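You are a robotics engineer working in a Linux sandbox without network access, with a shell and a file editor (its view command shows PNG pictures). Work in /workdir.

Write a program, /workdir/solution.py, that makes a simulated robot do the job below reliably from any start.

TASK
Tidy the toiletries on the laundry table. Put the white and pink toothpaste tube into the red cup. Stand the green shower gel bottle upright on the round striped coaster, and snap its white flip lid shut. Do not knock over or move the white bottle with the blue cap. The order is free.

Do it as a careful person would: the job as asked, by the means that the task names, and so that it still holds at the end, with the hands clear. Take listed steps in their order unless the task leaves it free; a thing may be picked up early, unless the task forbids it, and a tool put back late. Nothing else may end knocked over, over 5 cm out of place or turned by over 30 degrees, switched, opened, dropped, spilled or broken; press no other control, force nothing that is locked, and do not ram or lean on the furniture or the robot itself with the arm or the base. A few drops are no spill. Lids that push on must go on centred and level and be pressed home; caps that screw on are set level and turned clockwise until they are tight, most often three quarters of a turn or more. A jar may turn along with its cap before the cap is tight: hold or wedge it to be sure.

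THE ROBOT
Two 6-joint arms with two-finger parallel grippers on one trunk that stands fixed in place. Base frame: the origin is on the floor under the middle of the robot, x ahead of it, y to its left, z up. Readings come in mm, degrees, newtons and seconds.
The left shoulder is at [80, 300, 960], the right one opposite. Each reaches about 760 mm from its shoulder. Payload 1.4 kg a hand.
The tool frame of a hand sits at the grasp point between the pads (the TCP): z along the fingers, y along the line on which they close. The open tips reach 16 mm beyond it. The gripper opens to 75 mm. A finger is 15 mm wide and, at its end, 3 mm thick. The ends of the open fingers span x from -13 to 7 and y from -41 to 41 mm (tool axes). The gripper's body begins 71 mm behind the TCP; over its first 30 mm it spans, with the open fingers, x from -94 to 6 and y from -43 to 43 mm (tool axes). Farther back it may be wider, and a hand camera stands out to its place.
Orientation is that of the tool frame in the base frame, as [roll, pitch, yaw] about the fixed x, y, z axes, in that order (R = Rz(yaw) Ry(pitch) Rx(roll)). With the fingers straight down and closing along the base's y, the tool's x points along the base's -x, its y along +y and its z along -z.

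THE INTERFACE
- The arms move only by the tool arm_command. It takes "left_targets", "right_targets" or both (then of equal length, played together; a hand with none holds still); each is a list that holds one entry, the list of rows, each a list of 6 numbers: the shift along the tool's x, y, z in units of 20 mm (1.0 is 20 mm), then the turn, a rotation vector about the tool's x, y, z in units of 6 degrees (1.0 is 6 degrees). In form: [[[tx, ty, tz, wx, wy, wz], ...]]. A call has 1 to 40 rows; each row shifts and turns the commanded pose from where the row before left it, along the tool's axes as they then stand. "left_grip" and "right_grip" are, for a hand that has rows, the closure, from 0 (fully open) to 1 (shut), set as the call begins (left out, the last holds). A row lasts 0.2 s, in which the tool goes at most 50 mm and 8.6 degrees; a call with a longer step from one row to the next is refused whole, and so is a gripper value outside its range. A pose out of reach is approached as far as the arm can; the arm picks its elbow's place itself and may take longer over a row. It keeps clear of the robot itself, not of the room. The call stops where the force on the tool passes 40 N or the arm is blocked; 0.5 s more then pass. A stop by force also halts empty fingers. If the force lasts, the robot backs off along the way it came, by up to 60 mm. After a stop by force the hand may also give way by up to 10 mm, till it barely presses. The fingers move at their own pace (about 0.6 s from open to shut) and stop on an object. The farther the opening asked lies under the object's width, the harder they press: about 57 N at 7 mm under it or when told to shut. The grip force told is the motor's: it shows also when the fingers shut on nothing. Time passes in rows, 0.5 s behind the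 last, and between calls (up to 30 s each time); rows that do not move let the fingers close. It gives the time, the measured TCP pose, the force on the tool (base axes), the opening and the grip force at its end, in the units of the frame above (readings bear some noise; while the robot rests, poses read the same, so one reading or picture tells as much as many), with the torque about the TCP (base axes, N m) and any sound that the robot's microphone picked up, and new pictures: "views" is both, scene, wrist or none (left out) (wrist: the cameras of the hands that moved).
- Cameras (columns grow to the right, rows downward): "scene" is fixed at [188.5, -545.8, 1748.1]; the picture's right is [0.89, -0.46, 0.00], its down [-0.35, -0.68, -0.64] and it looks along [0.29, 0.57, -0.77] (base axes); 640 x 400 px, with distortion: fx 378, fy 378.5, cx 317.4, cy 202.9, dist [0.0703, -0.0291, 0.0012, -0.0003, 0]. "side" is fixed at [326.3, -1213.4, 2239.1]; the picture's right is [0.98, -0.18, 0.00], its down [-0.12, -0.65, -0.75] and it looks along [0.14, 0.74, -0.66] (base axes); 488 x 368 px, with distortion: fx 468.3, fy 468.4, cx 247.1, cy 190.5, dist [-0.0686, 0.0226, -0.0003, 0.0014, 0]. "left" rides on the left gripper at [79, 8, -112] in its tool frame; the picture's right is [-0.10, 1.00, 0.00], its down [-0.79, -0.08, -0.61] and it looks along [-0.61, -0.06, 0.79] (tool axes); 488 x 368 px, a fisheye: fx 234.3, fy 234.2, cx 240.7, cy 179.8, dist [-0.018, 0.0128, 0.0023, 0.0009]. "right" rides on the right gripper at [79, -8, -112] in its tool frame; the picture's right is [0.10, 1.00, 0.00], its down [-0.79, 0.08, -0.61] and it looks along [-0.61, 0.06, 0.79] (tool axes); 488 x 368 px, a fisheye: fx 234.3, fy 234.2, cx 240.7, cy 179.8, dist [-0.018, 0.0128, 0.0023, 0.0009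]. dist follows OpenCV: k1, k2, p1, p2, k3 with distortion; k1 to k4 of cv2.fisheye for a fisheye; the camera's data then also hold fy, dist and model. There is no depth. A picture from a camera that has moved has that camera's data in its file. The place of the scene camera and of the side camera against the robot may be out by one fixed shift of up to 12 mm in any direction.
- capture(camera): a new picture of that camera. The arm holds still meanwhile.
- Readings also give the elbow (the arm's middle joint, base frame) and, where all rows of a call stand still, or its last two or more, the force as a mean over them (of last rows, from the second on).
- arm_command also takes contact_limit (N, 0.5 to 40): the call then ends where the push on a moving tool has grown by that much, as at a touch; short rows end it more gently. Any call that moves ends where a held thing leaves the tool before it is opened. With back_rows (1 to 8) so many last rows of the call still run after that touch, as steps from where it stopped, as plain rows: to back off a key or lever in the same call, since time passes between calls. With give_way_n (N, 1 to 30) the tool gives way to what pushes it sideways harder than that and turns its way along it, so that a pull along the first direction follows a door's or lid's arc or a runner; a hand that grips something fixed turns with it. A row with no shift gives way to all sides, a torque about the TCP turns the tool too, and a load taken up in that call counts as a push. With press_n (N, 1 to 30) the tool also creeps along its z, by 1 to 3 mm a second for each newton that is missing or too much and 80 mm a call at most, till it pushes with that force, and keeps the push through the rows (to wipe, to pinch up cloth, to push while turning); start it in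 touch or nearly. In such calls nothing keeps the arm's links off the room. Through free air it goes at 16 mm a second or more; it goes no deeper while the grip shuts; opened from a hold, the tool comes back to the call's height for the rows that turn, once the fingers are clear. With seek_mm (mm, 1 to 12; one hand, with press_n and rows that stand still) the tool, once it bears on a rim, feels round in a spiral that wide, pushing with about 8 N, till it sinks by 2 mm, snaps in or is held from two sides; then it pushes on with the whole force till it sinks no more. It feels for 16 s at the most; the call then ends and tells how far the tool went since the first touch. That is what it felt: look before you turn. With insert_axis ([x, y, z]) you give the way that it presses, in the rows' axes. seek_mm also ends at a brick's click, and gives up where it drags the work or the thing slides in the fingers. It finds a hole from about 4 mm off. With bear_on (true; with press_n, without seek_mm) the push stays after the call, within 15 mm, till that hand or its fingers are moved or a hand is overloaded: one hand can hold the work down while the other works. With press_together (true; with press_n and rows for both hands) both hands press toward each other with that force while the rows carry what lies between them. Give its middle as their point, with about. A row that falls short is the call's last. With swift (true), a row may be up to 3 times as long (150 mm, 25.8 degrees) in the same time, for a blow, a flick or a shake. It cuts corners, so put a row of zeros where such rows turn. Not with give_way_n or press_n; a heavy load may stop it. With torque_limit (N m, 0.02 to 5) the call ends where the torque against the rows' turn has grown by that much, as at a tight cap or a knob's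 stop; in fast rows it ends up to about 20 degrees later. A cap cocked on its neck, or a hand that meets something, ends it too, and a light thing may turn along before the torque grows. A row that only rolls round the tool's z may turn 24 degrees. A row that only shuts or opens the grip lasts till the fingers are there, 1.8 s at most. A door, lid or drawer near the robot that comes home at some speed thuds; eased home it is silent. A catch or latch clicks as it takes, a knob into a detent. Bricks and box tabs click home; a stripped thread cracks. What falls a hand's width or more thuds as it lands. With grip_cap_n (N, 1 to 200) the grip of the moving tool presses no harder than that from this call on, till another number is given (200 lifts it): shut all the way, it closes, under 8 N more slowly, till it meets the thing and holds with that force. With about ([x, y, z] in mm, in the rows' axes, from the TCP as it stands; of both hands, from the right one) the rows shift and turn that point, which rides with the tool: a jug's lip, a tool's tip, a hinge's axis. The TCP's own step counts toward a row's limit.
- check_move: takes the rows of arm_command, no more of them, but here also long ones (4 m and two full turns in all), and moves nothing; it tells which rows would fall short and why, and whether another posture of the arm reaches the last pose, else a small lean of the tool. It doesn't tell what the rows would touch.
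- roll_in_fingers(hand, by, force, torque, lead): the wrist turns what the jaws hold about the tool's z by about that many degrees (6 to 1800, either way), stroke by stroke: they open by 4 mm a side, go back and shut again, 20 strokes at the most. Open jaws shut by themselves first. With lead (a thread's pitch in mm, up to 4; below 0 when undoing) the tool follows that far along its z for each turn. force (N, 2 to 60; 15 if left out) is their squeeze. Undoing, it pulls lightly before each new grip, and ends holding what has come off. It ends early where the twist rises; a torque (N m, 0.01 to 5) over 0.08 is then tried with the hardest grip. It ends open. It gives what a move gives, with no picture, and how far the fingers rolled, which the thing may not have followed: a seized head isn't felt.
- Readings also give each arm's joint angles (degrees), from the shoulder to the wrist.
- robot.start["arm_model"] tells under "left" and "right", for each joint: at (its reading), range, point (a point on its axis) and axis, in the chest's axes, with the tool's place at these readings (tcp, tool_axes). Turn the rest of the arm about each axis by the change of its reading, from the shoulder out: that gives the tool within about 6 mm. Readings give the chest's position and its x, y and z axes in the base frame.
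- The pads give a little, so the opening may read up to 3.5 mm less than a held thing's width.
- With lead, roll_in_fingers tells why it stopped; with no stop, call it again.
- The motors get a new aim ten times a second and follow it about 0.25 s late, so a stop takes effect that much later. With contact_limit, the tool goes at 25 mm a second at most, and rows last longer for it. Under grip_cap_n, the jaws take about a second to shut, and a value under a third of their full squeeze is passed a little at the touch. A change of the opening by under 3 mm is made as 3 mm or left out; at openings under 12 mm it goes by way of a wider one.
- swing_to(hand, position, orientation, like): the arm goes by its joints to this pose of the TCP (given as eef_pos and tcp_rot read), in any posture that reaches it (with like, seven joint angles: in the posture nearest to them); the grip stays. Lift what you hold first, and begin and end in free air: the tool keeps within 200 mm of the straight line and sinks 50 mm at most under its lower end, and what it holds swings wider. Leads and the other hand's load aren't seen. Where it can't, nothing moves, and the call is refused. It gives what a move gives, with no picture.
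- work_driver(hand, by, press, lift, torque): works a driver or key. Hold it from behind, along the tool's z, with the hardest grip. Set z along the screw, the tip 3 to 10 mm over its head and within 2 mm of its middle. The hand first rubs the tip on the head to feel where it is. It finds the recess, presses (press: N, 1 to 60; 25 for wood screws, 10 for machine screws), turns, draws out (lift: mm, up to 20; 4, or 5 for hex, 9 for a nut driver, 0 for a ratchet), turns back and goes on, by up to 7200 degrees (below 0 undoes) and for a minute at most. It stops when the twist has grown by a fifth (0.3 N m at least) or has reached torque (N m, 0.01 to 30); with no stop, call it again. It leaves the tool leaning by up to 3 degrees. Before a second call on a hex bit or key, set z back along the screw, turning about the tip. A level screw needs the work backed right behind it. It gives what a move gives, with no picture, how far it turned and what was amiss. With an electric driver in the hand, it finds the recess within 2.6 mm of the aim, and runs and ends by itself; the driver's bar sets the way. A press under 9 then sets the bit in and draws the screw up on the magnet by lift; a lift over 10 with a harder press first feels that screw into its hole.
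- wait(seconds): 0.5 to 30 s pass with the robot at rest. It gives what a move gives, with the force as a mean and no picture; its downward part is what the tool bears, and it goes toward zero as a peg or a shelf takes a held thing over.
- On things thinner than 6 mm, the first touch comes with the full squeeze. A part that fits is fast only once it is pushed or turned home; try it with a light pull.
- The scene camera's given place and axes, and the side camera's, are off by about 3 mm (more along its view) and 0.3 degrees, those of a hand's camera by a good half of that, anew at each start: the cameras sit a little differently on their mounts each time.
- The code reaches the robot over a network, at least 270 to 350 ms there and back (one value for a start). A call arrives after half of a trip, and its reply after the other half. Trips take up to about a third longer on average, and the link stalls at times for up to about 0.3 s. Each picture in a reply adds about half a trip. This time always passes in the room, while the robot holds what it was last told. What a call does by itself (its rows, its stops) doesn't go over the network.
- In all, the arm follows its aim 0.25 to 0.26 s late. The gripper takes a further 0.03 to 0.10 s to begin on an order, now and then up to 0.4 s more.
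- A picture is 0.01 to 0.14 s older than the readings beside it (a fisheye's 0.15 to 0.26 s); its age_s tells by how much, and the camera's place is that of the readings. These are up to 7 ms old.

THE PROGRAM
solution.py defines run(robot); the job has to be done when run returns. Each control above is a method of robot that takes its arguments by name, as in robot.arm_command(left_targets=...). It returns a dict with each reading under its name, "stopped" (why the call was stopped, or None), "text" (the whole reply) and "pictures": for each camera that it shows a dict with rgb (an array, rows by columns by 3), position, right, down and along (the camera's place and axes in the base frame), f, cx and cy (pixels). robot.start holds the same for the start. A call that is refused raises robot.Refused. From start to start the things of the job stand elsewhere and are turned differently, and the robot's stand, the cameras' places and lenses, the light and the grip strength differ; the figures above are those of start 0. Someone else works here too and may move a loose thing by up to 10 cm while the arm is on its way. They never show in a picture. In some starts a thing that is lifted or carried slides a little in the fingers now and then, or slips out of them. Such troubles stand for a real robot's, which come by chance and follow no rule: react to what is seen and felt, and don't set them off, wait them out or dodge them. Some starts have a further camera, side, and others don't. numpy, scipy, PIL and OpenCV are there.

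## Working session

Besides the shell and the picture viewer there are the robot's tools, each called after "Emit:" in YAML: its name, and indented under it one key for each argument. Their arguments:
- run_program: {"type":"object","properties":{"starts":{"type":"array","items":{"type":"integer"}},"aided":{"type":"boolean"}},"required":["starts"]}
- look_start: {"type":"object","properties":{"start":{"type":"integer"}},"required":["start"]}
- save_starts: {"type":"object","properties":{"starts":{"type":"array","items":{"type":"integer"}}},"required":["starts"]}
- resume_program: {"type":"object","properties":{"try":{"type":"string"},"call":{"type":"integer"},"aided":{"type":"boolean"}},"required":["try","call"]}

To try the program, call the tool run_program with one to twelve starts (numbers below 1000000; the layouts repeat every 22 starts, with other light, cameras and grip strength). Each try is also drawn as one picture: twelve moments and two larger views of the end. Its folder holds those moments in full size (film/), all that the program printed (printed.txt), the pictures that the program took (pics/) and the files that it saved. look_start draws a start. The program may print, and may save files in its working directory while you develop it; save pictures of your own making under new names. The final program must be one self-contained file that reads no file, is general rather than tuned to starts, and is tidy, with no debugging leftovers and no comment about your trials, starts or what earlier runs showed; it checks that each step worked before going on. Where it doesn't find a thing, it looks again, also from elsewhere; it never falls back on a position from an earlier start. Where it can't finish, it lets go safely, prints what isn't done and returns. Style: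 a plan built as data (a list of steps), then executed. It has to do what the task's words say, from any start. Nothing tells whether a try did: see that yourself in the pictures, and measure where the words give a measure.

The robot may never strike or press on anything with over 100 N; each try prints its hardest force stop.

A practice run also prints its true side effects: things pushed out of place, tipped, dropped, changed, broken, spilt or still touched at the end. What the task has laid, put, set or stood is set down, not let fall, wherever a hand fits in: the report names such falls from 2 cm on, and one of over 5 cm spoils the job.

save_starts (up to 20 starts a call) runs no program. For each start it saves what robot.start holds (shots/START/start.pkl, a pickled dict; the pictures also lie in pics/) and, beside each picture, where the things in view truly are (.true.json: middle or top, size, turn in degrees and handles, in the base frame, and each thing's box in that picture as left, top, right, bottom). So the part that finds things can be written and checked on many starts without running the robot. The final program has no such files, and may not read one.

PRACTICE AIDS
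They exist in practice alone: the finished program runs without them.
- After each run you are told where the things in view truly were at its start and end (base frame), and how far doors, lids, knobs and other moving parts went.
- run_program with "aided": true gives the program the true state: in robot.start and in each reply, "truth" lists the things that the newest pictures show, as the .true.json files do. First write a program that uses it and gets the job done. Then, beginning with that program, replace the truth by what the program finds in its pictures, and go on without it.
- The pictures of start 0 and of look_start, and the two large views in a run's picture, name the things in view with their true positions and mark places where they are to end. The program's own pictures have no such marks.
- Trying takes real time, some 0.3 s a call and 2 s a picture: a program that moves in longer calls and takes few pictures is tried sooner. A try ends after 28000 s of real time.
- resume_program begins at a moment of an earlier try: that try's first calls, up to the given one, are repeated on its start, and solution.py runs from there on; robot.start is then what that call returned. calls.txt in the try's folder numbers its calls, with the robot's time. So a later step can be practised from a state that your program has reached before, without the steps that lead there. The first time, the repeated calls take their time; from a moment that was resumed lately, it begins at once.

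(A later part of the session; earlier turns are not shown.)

```bash
cd /workdir; cat > tab.py <<'E'
import json,pickle,numpy as np,glob
for s in range(40):
    T={}
    for f in glob.glob(f'shots/{s}/pics/*.true.json'):
        for t in json.load(open(f))['things']: T[t['name']]=t
    d=pickle.load(open(f'shots/{s}/start.pkl','rb'))
    print('==',s, 'cams',list(d['pictures']), 'scene',d['pictures']['scene']['position'], d['pictures']['scene']['along'], d['left_eef_pos'],d['right_eef_pos'],d['chest position'])
    for n,t in T.items():
        if 'drawer' in n: continue
        if 'size' in t: print('   ',n,t['centre'],t['size'],t['yaw'],t['tilt'],t['foot_top_z'])
        else: print('   ',n,t['centre'],t.get('handles'),t.get('axis'),t.get('pivot'),t.get('now'))
E
python3 tab.py | head -230
```

```text
== 0 cams ['scene', 'right', 'left', 'side'] scene [ 188.5 -545.8 1748.1] [ 0.294   0.5695 -0.7676] [307.1, 299.6, 885.1] [305.9, -299.8, 884.2] [0.3, 0.0, 959.9]
    toothpaste tube [511.0, -172.0, 982.0] [56.0, 36.0, 165.0] -32.0 0 [900.0, 1065.0]
    glazed cup [665.0, 116.0, 945.0] [87.0, 83.0, 89.0] 91.0 0 [900.0, 989.0]
    shower gel bottle [479.0, 14.0, 988.0] [68.0, 42.0, 175.0] 72.0 0 [900.0, 1075.0]
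    beaded coaster [568.0, 329.0, 904.0] [116.0, 116.0, 8.0] 100.0 0 [900.0, 908.0]
    shower gel bottle flip lid [464.0, 19.0, 1097.0] [[474.0, 16.0, 1115.0]] [-0.31, -0.95, 0.0] [460.0, 20.0, 1077.0] 70.0
    cream cleaner [938.0, 197.0, 1003.0] [80.0, 46.0, 205.0] 153.0 0 [900.0, 1105.0]
    spray bottle [500.0, -640.0, 1035.0] [111.0, 58.0, 270.0] -90.0 0 [900.0, 1170.0]
== 1 cams ['scene', 'right', 'left', 'side'] scene [ 266.2 -572.4 1751.8] [ 0.2269  0.7271 -0.648 ] [307.8, 297.7, 885.1] [305.7, -301.7, 884.0] [0.1, -0.1, 960.1]
    toothpaste tube [674.0, -72.0, 982.0] [56.0, 36.0, 165.0] 103.0 0 [900.0, 1065.0]
    glazed cup [613.0, 58.0, 945.0] [87.0, 83.0, 89.0] -27.0 0 [900.0, 989.0]
    shower gel bottle [473.0, 77.0, 988.0] [68.0, 42.0, 175.0] 48.0 0 [900.0, 1075.0]
    beaded coaster [554.0, 329.0, 904.0] [116.0, 116.0, 8.0] 37.0 0 [900.0, 908.0]
    shower gel bottle flip lid [461.0, 88.0, 1097.0] [[469.0, 81.0, 1115.0]] [-0.67, -0.75, 0.0] [458.0, 90.0, 1077.0] 70.0
    cream cleaner [813.0, 218.0, 1003.0] [80.0, 46.0, 205.0] -25.0 0 [900.0, 1105.0]
== 2 cams ['scene', 'right', 'left', 'side'] scene [ 254.2 -731.  1579. ] [ 0.3457  0.7932 -0.5013] [306.5, 300.1, 884.9] [305.6, -300.1, 884.8] [0.0, 0.1, 960.0]
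    toothpaste tube [633.0, -240.0, 982.0] [56.0, 36.0, 165.0] -165.0 0 [900.0, 1065.0]
    glazed cup [763.0, -66.0, 945.0] [87.0, 83.0, 89.0] 141.0 0 [900.0, 989.0]
    shower gel bottle [580.0, 11.0, 988.0] [68.0, 42.0, 175.0] 86.0 0 [900.0, 1075.0]
    beaded coaster [738.0, 135.0, 904.0] [116.0, 116.0, 8.0] -172.0 0 [900.0, 908.0]
    shower gel bottle flip lid [564.0, 12.0, 1097.0] [[574.0, 11.0, 1115.0]] [-0.06, -1.0, 0.0] [561.0, 12.0, 1077.0] 70.0
    cream cleaner [900.0, 59.0, 1003.0] [80.0, 46.0, 205.0] -122.0 0 [900.0, 1105.0]
    spray bottle [500.0, -640.0, 1035.0] [111.0, 58.0, 270.0] -90.0 0 [900.0, 1170.0]
== 3 cams ['scene', 'right', 'left', 'side'] scene [ 552.7 -619.9 1699.8] [-0.0619  0.7192 -0.692 ] [398.0, 297.4, 886.7] [398.9, -303.1, 885.8] [-0.1, 0.1, 959.9]
    toothpaste tube [663.0, -235.0, 982.0] [56.0, 36.0, 165.0] 101.0 0 [900.0, 1065.0]
    glazed cup [619.0, -54.0, 945.0] [87.0, 83.0, 89.0] -95.0 0 [900.0, 989.0]
    shower gel bottle [501.0, 92.0, 988.0] [68.0, 42.0, 175.0] 121.0 0 [900.0, 1075.0]
    beaded coaster [584.0, 270.0, 904.0] [116.0, 116.0, 8.0] 179.0 0 [900.0, 908.0]
    shower gel bottle flip lid [487.0, 84.0, 1097.0] [[496.0, 89.0, 1115.0]] [0.51, -0.86, 0.0] [484.0, 82.0, 1077.0] 70.0
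    cream cleaner [757.0, 251.0, 1003.0] [80.0, 46.0, 205.0] 174.0 0 [900.0, 1105.0]
    spray bottle [550.0, -590.0, 1035.0] [111.0, 58.0, 270.0] -90.0 0 [900.0, 1170.0]
    spray bottle trigger [550.0, -553.0, 1125.0] [[550.0, -546.0, 1120.0]] [-1.0, 0.0, 0.0] [550.0, -557.0, 1148.0] -0.0
    cream cleaner flip lid [757.0, 251.0, 1110.0] [[759.0, 273.0, 1107.0]] [0.99, -0.1, 0.0] [755.0, 231.0, 1107.0] -0.0
== 4 cams ['scene', 'right', 'left', 'side'] scene [ 969.6  597.6 1709. ] [-0.4285 -0.5391 -0.7251] [398.3, 297.4, 885.6] [398.0, -299.5, 884.6] [0.1, -0.1, 959.9]
    toothpaste tube [590.0, -199.0, 982.0] [56.0, 36.0, 165.0] -153.0 0 [900.0, 1065.0]
    glazed cup [740.0, 97.0, 945.0] [87.0, 83.0, 89.0] 96.0 0 [900.0, 989.0]
    shower gel bottle [526.0, 185.0, 988.0] [68.0, 42.0, 175.0] -93.0 0 [900.0, 1075.0]
    beaded coaster [726.0, 223.0, 904.0] [116.0, 116.0, 8.0] 94.0 0 [900.0, 908.0]
    shower gel bottle flip lid [542.0, 184.0, 1097.0] [[532.0, 185.0, 1115.0]] [0.06, 1.0, 0.0] [545.0, 184.0, 1077.0] 70.0
    cream cleaner [913.0, 312.0, 1003.0] [80.0, 46.0, 205.0] -23.0 0 [900.0, 1105.0]
    spray bottle [600.0, -440.0, 1035.0] [111.0, 58.0, 270.0] -90.0 0 [900.0, 1170.0]
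    spray bottle trigger [600.0, -403.0, 1125.0] [[600.0, -396.0, 1120.0]] [-1.0, 0.0, 0.0] [600.0, -407.0, 1148.0] -0.0
== 5 cams ['scene', 'right', 'left', 'side'] scene [ 691.3 -666.8 1716.8] [-0.1014  0.7508 -0.6527] [397.4, 303.0, 885.4] [396.9, -303.0, 884.3] [-0.1, -0.1, 960.1]
    toothpaste tube [567.0, -211.0, 982.0] [56.0, 36.0, 165.0] 150.0 0 [900.0, 1065.0]
    glazed cup [754.0, -11.0, 945.0] [87.0, 83.0, 89.0] -155.0 0 [900.0, 989.0]
    shower gel bottle [543.0, 108.0, 988.0] [68.0, 42.0, 175.0] 171.0 0 [900.0, 1075.0]
    beaded coaster [727.0, 202.0, 904.0] [116.0, 116.0, 8.0] 15.0 0 [900.0, 908.0]
    shower gel bottle flip lid [540.0, 92.0, 1097.0] [[542.0, 102.0, 1115.0]] [0.99, -0.15, 0.0] [540.0, 89.0, 1077.0] 70.0
    cream cleaner [933.0, -5.0, 1003.0] [80.0, 46.0, 205.0] -20.0 0 [900.0, 1105.0]
    spray bottle [600.0, -640.0, 1035.0] [111.0, 58.0, 270.0] -90.0 0 [900.0, 1170.0]
    spray bottle trigger [600.0, -603.0, 1125.0] [[600.0, -596.0, 1120.0]] [-1.0, 0.0, 0.0] [600.0, -607.0, 1148.0] -0.0
== 6 cams ['scene', 'right', 'left', 'side'] scene [ 168.2 -674.1 1590.9] [ 0.3982  0.6722 -0.6242] [305.5, 300.3, 884.6] [305.8, -299.0, 884.3] [0.0, 0.0, 960.0]
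    toothpaste tube [535.0, -263.0, 982.0] [56.0, 36.0, 165.0] -77.0 0 [900.0, 1065.0]
    glazed cup [689.0, -247.0, 945.0] [87.0, 83.0, 89.0] 2.0 0 [900.0, 989.0]
    shower gel bottle [554.0, -3.0, 988.0] [68.0, 42.0, 175.0] 119.0 0 [900.0, 1075.0]
    beaded coaster [754.0, 161.0, 904.0] [116.0, 116.0, 8.0] -171.0 0 [900.0, 908.0]
    shower gel bottle flip lid [540.0, -11.0, 1097.0] [[549.0, -6.0, 1115.0]] [0.49, -0.87, 0.0] [537.0, -13.0, 1077.0] 70.0
    cream cleaner [942.0, 77.0, 1003.0] [80.0, 46.0, 205.0] 4.0 0 [900.0, 1105.0]
    spray bottle [500.0, -640.0, 1035.0] [111.0, 58.0, 270.0] -90.0 0 [900.0, 1170.0]
    spray bottle trigger [500.0, -603.0, 1125.0] [[500.0, -596.0, 1120.0]] [-1.0, 0.0, 0.0] [500.0, -607.0, 1148.0] -0.0
== 7 cams ['scene', 'right', 'left', 'side'] scene [ 296.3 -486.4 1824.6] [ 0.2486  0.5487 -0.7982] [306.8, 302.4, 881.9] [303.1, -300.1, 884.6] [-0.1, -0.2, 959.7]
    toothpaste tube [480.0, -182.0, 982.0] [56.0, 36.0, 165.0] 28.0 0 [900.0, 1065.0]
    glazed cup [761.0, -111.0, 945.0] [87.0, 83.0, 89.0] -70.0 0 [900.0, 989.0]
    shower gel bottle [493.0, -31.0, 988.0] [68.0, 42.0, 175.0] -16.0 0 [900.0, 1075.0]
    beaded coaster [572.0, 203.0, 904.0] [116.0, 116.0, 8.0] -177.0 0 [900.0, 908.0]
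    shower gel bottle flip lid [497.0, -15.0, 1097.0] [[495.0, -26.0, 1115.0]] [-0.96, 0.27, 0.0] [498.0, -12.0, 1077.0] 70.0
    cream cleaner [777.0, 51.0, 1003.0] [80.0, 46.0, 205.0] 32.0 0 [900.0, 1105.0]
== 8 cams ['scene', 'right', 'left', 'side'] scene [ 266.1 -851.7 2025.7] [ 0.2389  0.7364 -0.6329] [306.2, 297.5, 884.5] [304.0, -301.9, 884.0] [-0.1, -0.1, 959.9]
    toothpaste tube [678.0, -21.0, 982.0] [56.0, 36.0, 165.0] -162.0 0 [900.0, 1065.0]
    glazed cup [681.0, 76.0, 945.0] [87.0, 83.0, 89.0] 8.0 0 [900.0, 989.0]
    shower gel bottle [542.0, 308.0, 988.0] [68.0, 42.0, 175.0] 85.0 0 [900.0, 1075.0]
    beaded coaster [664.0, 255.0, 904.0] [116.0, 116.0, 8.0] -117.0 0 [900.0, 908.0]
    shower gel bottle flip lid [526.0, 309.0, 1097.0] [[536.0, 309.0, 1115.0]] [-0.09, -1.0, 0.0] [523.0, 310.0, 1077.0] 70.0
    cream cleaner [915.0, 176.0, 1003.0] [80.0, 46.0, 205.0] -47.0 0 [900.0, 1105.0]
    spray bottle [500.0, -590.0, 1035.0] [111.0, 58.0, 270.0] -90.0 0 [900.0, 1170.0]
== 9 cams ['scene', 'right', 'left', 'side'] scene [ 434.5 -558.  1841.8] [ 0.116   0.6212 -0.775 ] [306.2, 299.0, 884.9] [302.1, -299.5, 884.7] [-0.1, 0.1, 960.0]
    toothpaste tube [513.0, -236.0, 982.0] [56.0, 36.0, 165.0] 136.0 0 [900.0, 1065.0]
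    glazed cup [793.0, -156.0, 945.0] [87.0, 83.0, 89.0] 177.0 0 [900.0, 989.0]
    shower gel bottle [488.0, 210.0, 988.0] [68.0, 42.0, 175.0] 77.0 0 [900.0, 1075.0]
    beaded coaster [645.0, 143.0, 904.0] [116.0, 116.0, 8.0] -134.0 0 [900.0, 908.0]
    shower gel bottle flip lid [472.0, 214.0, 1097.0] [[482.0, 211.0, 1115.0]] [-0.23, -0.97, 0.0] [469.0, 214.0, 1077.0] 70.0
    cream cleaner [912.0, 156.0, 1003.0] [80.0, 46.0, 205.0] 28.0 0 [900.0, 1105.0]
== 10 cams ['scene', 'right', 'left', 'side'] scene [ 313.2 -641.8 1808. ] [ 0.2505  0.5834 -0.7726] [308.7, 298.0, 884.9] [307.1, -300.3, 884.2] [-0.1, -0.1, 960.0]
    toothpaste tube [623.0, -370.0, 982.0] [56.0, 36.0, 165.0] -175.0 0 [900.0, 1065.0]
    glazed cup [801.0, -210.0, 945.0] [87.0, 83.0, 89.0] -140.0 0 [900.0, 989.0]
    shower gel bottle [534.0, -62.0, 988.0] [68.0, 42.0, 175.0] 146.0 0 [900.0, 1075.0]
    beaded coaster [684.0, 69.0, 904.0] [116.0, 116.0, 8.0] 56.0 0 [900.0, 908.0]
    shower gel bottle flip lid [525.0, -76.0, 1097.0] [[531.0, -67.0, 1115.0]] [0.83, -0.55, 0.0] [523.0, -78.0, 1077.0] 70.0
    cream cleaner [880.0, 23.0, 1003.0] [80.0, 46.0, 205.0] -25.0 0 [900.0, 1105.0]
    spray bottle [500.0, -590.0, 1035.0] [111.0, 58.0, 270.0] -90.0 0 [900.0, 1170.0]
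== 11 cams ['scene', 'right', 'left', 'side'] scene [  479.2 -1002.   1862.9] [ 0.046   0.8241 -0.5646] [306.0, 297.6, 884.9] [302.5, -302.2, 884.6] [-0.1, -0.1, 960.1]
    toothpaste tube [594.0, -167.0, 982.0] [56.0, 36.0, 165.0] -43.0 0 [900.0, 1065.0]
    glazed cup [738.0, 66.0, 945.0] [87.0, 83.0, 89.0] 40.0 0 [900.0, 989.0]
    shower gel bottle [487.0, 227.0, 988.0] [68.0, 42.0, 175.0] 12.0 0 [900.0, 1075.0]
    beaded coaster [658.0, 323.0, 904.0] [116.0, 116.0, 8.0] 146.0 0 [900.0, 908.0]
    shower gel bottle flip lid [484.0, 243.0, 1097.0] [[486.0, 233.0, 1115.0]] [-0.98, -0.21, 0.0] [483.0, 246.0, 1077.0] 70.0
    cream cleaner [839.0, 228.0, 1003.0] [80.0, 46.0, 205.0] -138.0 0 [900.0, 1105.0]
== 12 cams ['scene', 'right', 'left', 'side'] scene [ 363.2 -882.8 1603.3] [ 0.1818  0.875  -0.4487] [306.2, 301.5, 1033.1] [236.2, -463.4, 1034.6] [-0.0, 0.1, 960.1]
    toothpaste tube [621.0, -162.0, 982.0] [56.0, 36.0, 165.0] 56.0 0 [900.0, 1065.0]
    glazed cup [716.0, 7.0, 945.0] [87.0, 83.0, 89.0] 178.0 0 [900.0, 989.0]
    shower gel bottle [551.0, 79.0, 988.0] [68.0, 42.0, 175.0] -114.0 0 [900.0, 1075.0]
    beaded coaster [677.0, 191.0, 904.0] [116.0, 116.0, 8.0] -55.0 0 [900.0, 908.0]
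    shower gel bottle flip lid [566.0, 72.0, 1097.0] [[556.0, 77.0, 1115.0]] [0.41, 0.91, 0.0] [569.0, 71.0, 1077.0] 70.0
    cream cleaner [860.0, 108.0, 1003.0] [80.0, 46.0, 205.0] -2.0 0 [900.0, 1105.0]
    spray bottle trigger [400.0, -603.0, 1125.0] [[400.0, -596.0, 1120.0]] [-1.0, 0.0, 0.0] [400.0, -607.0, 1148.0] -0.0
    spray bottle [400.0, -640.0, 1035.0] [111.0, 58.0, 270.0] -90.0 0 [900.0, 1170.0]
    fuse box cover [380.0, 434.0, 1357.0] [[380.0, 420.0, 1295.0]] [-1.0, 0.0, 0.0] [380.0, 472.0, 1423.0] -0.0
    fuse box main breaker [264.0, 450.0, 1381.0] [[264.0, 442.0, 1385.0]] [-1.0, 0.0, 0.0] [264.0, 466.0, 1372.0] 28.0
== 13 cams ['scene', 'right', 'left', 'side'] scene [ 265.3 -552.  1889.8] [ 0.2039  0.4886 -0.8483] [306.5, 300.5, 889.3] [305.2, -245.8, 888.7] [-0.2, -0.0, 959.8]
    toothpaste tube [559.0, -416.0, 982.0] [56.0, 36.0, 165.0] -40.0 0 [900.0, 1065.0]
    glazed cup [624.0, -183.0, 945.0] [87.0, 83.0, 89.0] 52.0 0 [900.0, 989.0]
    shower gel bottle [477.0, 76.0, 988.0] [68.0, 42.0, 175.0] -133.0 0 [900.0, 1075.0]
    beaded coaster [550.0, 204.0, 904.0] [116.0, 116.0, 8.0] 12.0 0 [900.0, 908.0]
    shower gel bottle flip lid [489.0, 65.0, 1097.0] [[481.0, 72.0, 1115.0]] [0.68, 0.73, 0.0] [491.0, 63.0, 1077.0] 70.0
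    cream cleaner [849.0, -21.0, 1003.0] [80.0, 46.0, 205.0] 64.0 0 [900.0, 1105.0]
    spray bottle [450.0, -590.0, 1035.0] [111.0, 58.0, 270.0] -90.0 0 [900.0, 1170.0]
    spray bottle trigger [450.0, -553.0, 1125.0] [[450.0, -546.0, 1120.0]] [-1.0, 0.0, 0.0] [450.0, -557.0, 1148.0] -0.0
== 14 cams ['scene', 'right', 'left', 'side'] scene [ 271.6 -689.6 1629.6] [ 0.2937  0.8342 -0.4667] [305.4, 300.2, 885.2] [306.4, -298.9, 884.6] [-0.0, -0.0, 960.0]
    toothpaste tube [539.0, 21.0, 982.0] [56.0, 36.0, 165.0] -83.0 0 [900.0, 1065.0]
    glazed cup [691.0, 123.0, 945.0] [87.0, 83.0, 89.0] 79.0 0 [900.0, 989.0]
    shower gel bottle [565.0, 302.0, 988.0] [68.0, 42.0, 175.0] 113.0 0 [900.0, 1075.0]
    beaded coaster [690.0, 330.0, 904.0] [116.0, 116.0, 8.0] 88.0 0 [900.0, 908.0]
    shower gel bottle flip lid [550.0, 296.0, 1097.0] [[560.0, 300.0, 1115.0]] [0.39, -0.92, 0.0] [547.0, 294.0, 1077.0] 70.0
    cream cleaner [854.0, 178.0, 1003.0] [80.0, 46.0, 205.0] -177.0 0 [900.0, 1105.0]
    spray bottle [500.0, -640.0, 1035.0] [111.0, 58.0, 270.0] -90.0 0 [900.0, 1170.0]
    spray bottle trigger [500.0, -603.0, 1125.0] [[500.0, -596.0, 1120.0]] [-1.0, 0.0, 0.0] [500.0, -607.0, 1148.0] -0.0
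== 15 cams ['scene', 'right', 'left', 'side'] scene [ 155.9 -619.8 1812.4] [ 0.3549  0.6541 -0.668 ] [322.2, 299.0, 1031.0] [236.4, -463.0, 1034.7] [0.1, 0.1, 960.1]
    toothpaste tube [431.0, -101.0, 982.0] [56.0, 36.0, 165.0] -81.0 0 [900.0, 1065.0]
    glazed cup [720.0, -67.0, 945.0] [87.0, 83.0, 89.0] -28.0 0 [900.0, 989.0]
    shower gel bottle [512.0, 34.0, 988.0] [68.0, 42.0, 175.0] -79.0 0 [900.0, 1075.0]
    beaded coaster [598.0, 328.0, 904.0] [116.0, 116.0, 8.0] -13.0 0 [900.0, 908.0]
    shower gel bottle flip lid [528.0, 37.0, 1097.0] [[518.0, 35.0, 1115.0]] [-0.2, 0.98, 0.0] [531.0, 38.0, 1077.0] 70.0
    cream cleaner [856.0, 179.0, 1003.0] [80.0, 46.0, 205.0] 68.0 0 [900.0, 1105.0]
    spray bottle [400.0, -540.0, 1035.0] [111.0, 58.0, 270.0] -90.0 0 [900.0, 1170.0]
    fuse box cover [380.0, 534.0, 1357.0] [[380.0, 520.0, 1295.0]] [-1.0, 0.0, 0.0] [380.0, 572.0, 1423.0] -0.0
    fuse box main breaker [264.0, 550.0, 1381.0] [[264.0, 542.0, 1385.0]] [-1.0, 0.0, 0.0] [264.0, 566.0, 1372.0] 28.0
== 16 cams ['scene', 'right', 'left', 'side'] scene [ -89.3 -885.6 1721.2] [ 0.4631  0.6874 -0.5595] [306.4, 301.1, 884.7] [306.3, -300.2, 884.7] [-0.0, -0.2, 960.0]
    toothpaste tube [642.0, -237.0, 982.0] [56.0, 36.0, 165.0] -131.0 0 [900.0, 1065.0]
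    glazed cup [728.0, -61.0, 945.0] [87.0, 83.0, 89.0] 85.0 0 [900.0, 989.0]
    shower gel bottle [465.0, 38.0, 988.0] [68.0, 42.0, 175.0] -53.0 0 [900.0, 1075.0]
    beaded coaster [598.0, 185.0, 904.0] [116.0, 116.0, 8.0] 26.0 0 [900.0, 908.0]
    shower gel bottle flip lid [478.0, 48.0, 1097.0] [[470.0, 41.0, 1115.0]] [-0.6, 0.8, 0.0] [481.0, 50.0, 1077.0] 70.0
    cream cleaner [852.0, -32.0, 1003.0] [80.0, 46.0, 205.0] -36.0 0 [900.0, 1105.0]
== 17 cams ['scene', 'right', 'left', 'side'] scene [ 212.3  380.8 1896.3] [ 0.2947 -0.4398 -0.8483] [304.9, 300.3, 885.8] [301.8, -561.1, 887.5] [-0.2, -0.1, 960.0]
    toothpaste tube [539.0, -380.0, 982.0] [56.0, 36.0, 165.0] 33.0 0 [900.0, 1065.0]
    glazed cup [604.0, -117.0, 945.0] [87.0, 83.0, 89.0] -63.0 0 [900.0, 989.0]
    shower gel bottle [490.0, -37.0, 988.0] [68.0, 42.0, 175.0] 122.0 0 [900.0, 1075.0]
    beaded coaster [525.0, 214.0, 904.0] [116.0, 116.0, 8.0] 179.0 0 [900.0, 908.0]
    shower gel bottle flip lid [476.0, -46.0, 1097.0] [[485.0, -40.0, 1115.0]] [0.53, -0.85, 0.0] [473.0, -47.0, 1077.0] 70.0
    cream cleaner [755.0, 161.0, 1003.0] [80.0, 46.0, 205.0] -16.0 0 [900.0, 1105.0]
    spray bottle [500.0, -640.0, 1035.0] [111.0, 58.0, 270.0] -90.0 0 [900.0, 1170.0]
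    spray bottle trigger [500.0, -603.0, 1125.0] [[500.0, -596.0, 1120.0]] [-1.0, 0.0, 0.0] [500.0, -607.0, 1148.0] -0.0
== 18 cams ['scene', 'right', 'left', 'side'] scene [ 269.6 -720.7 1643.7] [ 0.3142  0.7531 -0.578 ] [305.6, 300.3, 884.4] [305.5, -300.2, 884.2] [-0.1, 0.0, 960.0]
    toothpaste tube [689.0, -314.0, 982.0] [56.0, 36.0, 165.0] 22.0 0 [900.0, 1065.0]
    glazed cup [726.0, -153.0, 945.0] [87.0, 83.0, 89.0] 100.0 0 [900.0, 989.0]
    shower gel bottle [516.0, 41.0, 988.0] [68.0, 42.0, 175.0] -11.0 0 [900.0, 1075.0]
    beaded coaster [726.0, 73.0, 904.0] [116.0, 116.0, 8.0] -39.0 0 [900.0, 908.0]
    shower gel bottle flip lid [519.0, 57.0, 1097.0] [[517.0, 47.0, 1115.0]] [-0.98, 0.18, 0.0] [520.0, 60.0, 1077.0] 70.0
    cream cleaner [867.0, -102.0, 1003.0] [80.0, 46.0, 205.0] -62.0 0 [900.0, 1105.0]
== 19 cams ['scene', 'right', 'left', 'side'] scene [  21.3 -954.6 1726.9] [ 0.3927  0.7315 -0.5573] [306.6, 300.6, 885.2] [306.7, -300.1, 884.6] [0.1, 0.1, 960.1]
    toothpaste tube [561.0, -277.0, 982.0] [56.0, 36.0, 165.0] 36.0 0 [900.0, 1065.0]
    glazed cup [778.0, -106.0, 945.0] [87.0, 83.0, 89.0] 6.0 0 [900.0, 989.0]
    shower gel bottle [512.0, 50.0, 988.0] [68.0, 42.0, 175.0] 125.0 0 [900.0, 1075.0]
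    beaded coaster [690.0, 243.0, 904.0] [116.0, 116.0, 8.0] -144.0 0 [900.0, 908.0]
    shower gel bottle flip lid [499.0, 41.0, 1097.0] [[507.0, 47.0, 1115.0]] [0.58, -0.82, 0.0] [496.0, 39.0, 1077.0] 70.0
    cream cleaner [876.0, 127.0, 1003.0] [80.0, 46.0, 205.0] 101.0 0 [900.0, 1105.0]
    spray bottle [500.0, -540.0, 1035.0] [111.0, 58.0, 270.0] -90.0 0 [900.0, 1170.0]
    spray bottle trigger [500.0, -503.0, 1125.0] [[500.0, -496.0, 1120.0]] [-1.0, 0.0, 0.0] [500.0, -507.0, 1148.0] -0.0
== 20 cams ['scene', 'right', 'left', 'side'] scene [ 616.6 -855.9 1608.7] [-0.2099  0.8172 -0.5367] [306.0, 301.0, 1033.1] [237.3, -462.9, 1034.6] [0.1, 0.0, 960.0]
    toothpaste tube [631.0, -149.0, 982.0] [56.0, 36.0, 165.0] 137.0 0 [900.0, 1065.0]
    glazed cup [716.0, -37.0, 945.0] [87.0, 83.0, 89.0] -88.0 0 [900.0, 989.0]
    shower gel bottle [492.0, 69.0, 988.0] [68.0, 42.0, 175.0] 9.0 0 [900.0, 1075.0]
    beaded coaster [530.0, 252.0, 904.0] [116.0, 116.0, 8.0] 22.0 0 [900.0, 908.0]
    shower gel bottle flip lid [489.0, 85.0, 1097.0] [[491.0, 75.0, 1115.0]] [-0.99, -0.16, 0.0] [489.0, 88.0, 1077.0] 70.0
    cream cleaner [741.0, 223.0, 1003.0] [80.0, 46.0, 205.0] -171.0 0 [900.0, 1105.0]
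    spray bottle trigger [400.0, -603.0, 1125.0] [[400.0, -596.0, 1120.0]] [-1.0, 0.0, 0.0] [400.0, -607.0, 1148.0] -0.0
    spray bottle [400.0, -640.0, 1035.0] [111.0, 58.0, 270.0] -90.0 0 [900.0, 1170.0]
    fuse box cover [380.0, 434.0, 1357.0] [[380.0, 420.0, 1295.0]] [-1.0, 0.0, 0.0] [380.0, 472.0, 1423.0] -0.0
    fuse box main breaker [264.0, 450.0, 1381.0] [[264.0, 442.0, 1385.0]] [-1.0, 0.0, 0.0] [264.0, 466.0, 1372.0] 28.0
    cream cleaner flip lid [741.0, 223.0, 1110.0] [[738.0, 245.0, 1107.0]] [0.99, 0.16, 0.0] [744.0, 203.0, 1107.0] -0.0
== 21 cams ['scene', 'right', 'left', 'side'] scene [ 121.7 -685.2 1590.8] [ 0.3326  0.751  -0.5704] [294.1, 376.0, 885.2] [299.9, -246.2, 884.2] [0.0, -0.0, 960.0]
    toothpaste tube [557.0, -318.0, 982.0] [56.0, 36.0, 165.0] 168.0 0 [900.0, 1065.0]
    glazed cup [579.0, -71.0, 945.0] [87.0, 83.0, 89.0] -59.0 0 [900.0, 989.0]
    shower gel bottle [373.0, 245.0, 988.0] [68.0, 42.0, 175.0] -155.0 0 [900.0, 1075.0]
    beaded coaster [583.0, 338.0, 904.0] [116.0, 116.0, 8.0] 90.0 0 [900.0, 908.0]
    shower gel bottle flip lid [380.0, 230.0, 1097.0] [[375.0, 240.0, 1115.0]] [0.91, 0.42, 0.0] [381.0, 227.0, 1077.0] 70.0
    cream cleaner [899.0, 53.0, 1003.0] [80.0, 46.0, 205.0] 159.0 0 [900.0, 1105.0]
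== 22 cams ['scene', 'right', 'left', 'side'] scene [ 128.5 -608.9 1630.7] [ 0.3601  0.653  -0.6663] [307.4, 299.9, 884.9] [305.9, -299.7, 884.4] [0.1, 0.0, 960.1]
    toothpaste tube [511.0, -172.0, 982.0] [56.0, 36.0, 165.0] -32.0 0 [900.0, 1065.0]
    glazed cup [665.0, 116.0, 945.0] [87.0, 83.0, 89.0] 91.0 0 [900.0, 989.0]
    shower gel bottle [479.0, 14.0, 988.0] [68.0, 42.0, 175.0] 72.0 0 [900.0, 1075.0]
    beaded coaster [568.0, 329.0, 904.0] [116.0, 116.0, 8.0] 100.0 0 [900.0, 908.0]
    shower gel bottle flip lid [464.0, 19.0, 1097.0] [[474.0, 16.0, 1115.0]] [-0.31, -0.95, 0.0] [460.0, 20.0, 1077.0] 70.0
    cream cleaner [938.0, 197.0, 1003.0] [80.0, 46.0, 205.0] 153.0 0 [900.0, 1105.0]
    spray bottle [500.0, -640.0, 1035.0] [111.0, 58.0, 270.0] -90.0 0 [900.0, 1170.0]
== 23 cams ['scene', 'right', 'left', 'side'] scene [ 291.3 -684.9 1624.9] [ 0.2017  0.8334 -0.5145] [308.2, 297.9, 885.1] [305.8, -300.1, 884.3] [0.1, 0.0, 959.9]
    toothpaste tube [674.0, -72.0, 982.0] [56.0, 36.0, 165.0] 103.0 0 [900.0, 1065.0]
    glazed cup [613.0, 58.0, 945.0] [87.0, 83.0, 89.0] -27.0 0 [900.0, 989.0]
    shower gel bottle [473.0, 77.0, 988.0] [68.0, 42.0, 175.0] 48.0 0 [900.0, 1075.0]
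    beaded coaster [554.0, 329.0, 904.0] [116.0, 116.0, 8.0] 37.0 0 [900.0, 908.0]
    shower gel bottle flip lid [461.0, 88.0, 1097.0] [[469.0, 81.0, 1115.0]] [-0.67, -0.75, 0.0] [458.0, 90.0, 1077.0] 70.0
    cream cleaner [813.0, 218.0, 1003.0] [80.0, 46.0, 205.0] -25.0 0 [900.0, 1105.0]
== 24 cams ['scene', 'right', 'left', 'side'] scene [ 266.  -737.1 2115.1] [ 0.2461  0.566  -0.7868] [306.9, 299.5, 885.3] [306.1, -297.6, 884.5] [0.1, -0.1, 959.9]
    toothpaste tube [633.0, -240.0, 982.0] [56.0, 36.0, 165.0] -165.0 0 [900.0, 1065.0]
    glazed cup [763.0, -66.0, 945.0] [87.0, 83.0, 89.0] 141.0 0 [900.0, 989.0]
    shower gel bottle [580.0, 11.0, 988.0] [68.0, 42.0, 175.0] 86.0 0 [900.0, 1075.0]
    beaded coaster [738.0, 135.0, 904.0] [116.0, 116.0, 8.0] -172.0 0 [900.0, 908.0]
    shower gel bottle flip lid [564.0, 12.0, 1097.0] [[574.0, 11.0, 1115.0]] [-0.06, -1.0, 0.0] [561.0, 12.0, 1077.0] 70.0
    cream cleaner [900.0, 59.0, 1003.0] [80.0, 46.0, 205.0] -122.0 0 [900.0, 1105.0]
    spray bottle [500.0, -640.0, 1035.0] [111.0, 58.0, 270.0] -90.0 0 [900.0, 1170.0]
== 25 cams ['scene', 'right', 'left', 'side'] scene [  74.1 -502.3 1636.8] [ 0.483   0.5588 -0.6741] [398.1, 302.9, 886.1] [398.4, -301.0, 884.7] [-0.0, -0.1, 960.0]
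    toothpaste tube [663.0, -235.0, 982.0] [56.0, 36.0, 165.0] 101.0 0 [900.0, 1065.0]
    glazed cup [619.0, -54.0, 945.0] [87.0, 83.0, 89.0] -95.0 0 [900.0, 989.0]
    shower gel bottle [501.0, 92.0, 988.0] [68.0, 42.0, 175.0] 121.0 0 [900.0, 1075.0]
    beaded coaster [584.0, 270.0, 904.0] [116.0, 116.0, 8.0] 179.0 0 [900.0, 908.0]
    shower gel bottle flip lid [487.0, 84.0, 1097.0] [[496.0, 89.0, 1115.0]] [0.51, -0.86, 0.0] [484.0, 82.0, 1077.0] 70.0
    cream cleaner [757.0, 251.0, 1003.0] [80.0, 46.0, 205.0] 174.0 0 [900.0, 1105.0]
    spray bottle [550.0, -590.0, 1035.0] [111.0, 58.0, 270.0] -90.0 0 [900.0, 1170.0]
    spray bottle trigger [550.0, -553.0, 1125.0] [[550.0, -546.0, 1120.0]] [-1.0, 0.0, 0.0] [550.0, -557.0, 1148.0] -0.0
    cream cleaner flip lid [757.0, 251.0, 1110.0] [[759.0, 273.0, 1107.0]] [0.99, -0.1, 0.0] [755.0, 231.0, 1107.0] -0.0
== 26 cams ['scene', 'right', 'left', 'side'] scene [ 676.5 -719.2 2119.9] [-0.0601  0.6066 -0.7927] [398.6, 300.1, 885.6] [398.0, -300.0, 884.7] [0.1, -0.1, 959.9]
    toothpaste tube [590.0, -199.0, 982.0] [56.0, 36.0, 165.0] -153.0 0 [900.0, 1065.0]
    glazed cup [740.0, 97.0, 945.0] [87.0, 83.0, 89.0] 96.0 0 [900.0, 989.0]
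    shower gel bottle [526.0, 185.0, 988.0] [68.0, 42.0, 175.0] -93.0 0 [900.0, 1075.0]
    beaded coaster [726.0, 223.0, 904.0] [116.0, 116.0, 8.0] 94.0 0 [900.0, 908.0]
    shower gel bottle flip lid [542.0, 184.0, 1097.0] [[532.0, 185.0, 1115.0]] [0.06, 1.0, 0.0] [545.0, 184.0, 1077.0] 70.0
    cream cleaner [913.0, 312.0, 1003.0] [80.0, 46.0, 205.0] -23.0 0 [900.0, 1105.0]
    spray bottle [600.0, -440.0, 1035.0] [111.0, 58.0, 270.0] -90.0 0 [900.0, 1170.0]
    spray bottle trigger [600.0, -403.0, 1125.0] [[600.0, -396.0, 1120.0]] [-1.0, 0.0, 0.0] [600.0, -407.0, 1148.0] -0.0
== 27 cams ['scene', 'right', 'left', 'side'] scene [ 655.4 -637.1 1748.8] [-0.0586  0.7185 -0.693 ] [397.5, 300.5, 885.5] [396.4, -300.8, 884.3] [0.0, 0.0, 959.9]Traceback (most recent call last):
  File "/workdir/tab.py", line 10, in <module>
    if 'size' in t: print('   ',n,t['centre'],t['size'],t['yaw'],t['tilt'],t['foot_top_z'])
                    ~~~~~^^^^^^^^^^^^^^^^^^^^^^^^^^^^^^^^^^^^^^^^^^^^^^^^^^^^^^^^^^^^^^^^^^
BrokenPipeError: [Errno 32] Broken pipe
```

```bash
cd /workdir; mkdir -p viz; python3 -c "
import pickle,numpy as np,cv2
for k in range(2):
    ims=[]
    for s in range(12*k,12*k+12):
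        d=pickle.load(open(f'shots/{s}/start.pkl','rb'))
        im=d['pictures']['scene']['rgb'][:,:,::-1].copy()
        cv2.putText(im,str(s),(5,25),0,0.9,(0,255,255),2)
        ims.append(im)
    print([i.shape for i in ims])
    cv2.imwrite(f'viz/m{k}.png',np.vstack([np.hstack(ims[i*3:i*3+3]) for i in range(4)]))
"
```

```text
[(400, 640, 3), (400, 640, 3), (400, 640, 3), (400, 640, 3), (400, 640, 3), (400, 640, 3), (400, 640, 3), (400, 640, 3), (400, 640, 3), (400, 640, 3), (400, 640, 3), (400, 640, 3)]
[(400, 640, 3), (400, 640, 3), (400, 640, 3), (400, 640, 3), (400, 640, 3), (400, 640, 3), (400, 640, 3), (400, 640, 3), (400, 640, 3), (400, 640, 3), (400, 640, 3), (400, 640, 3)]
```

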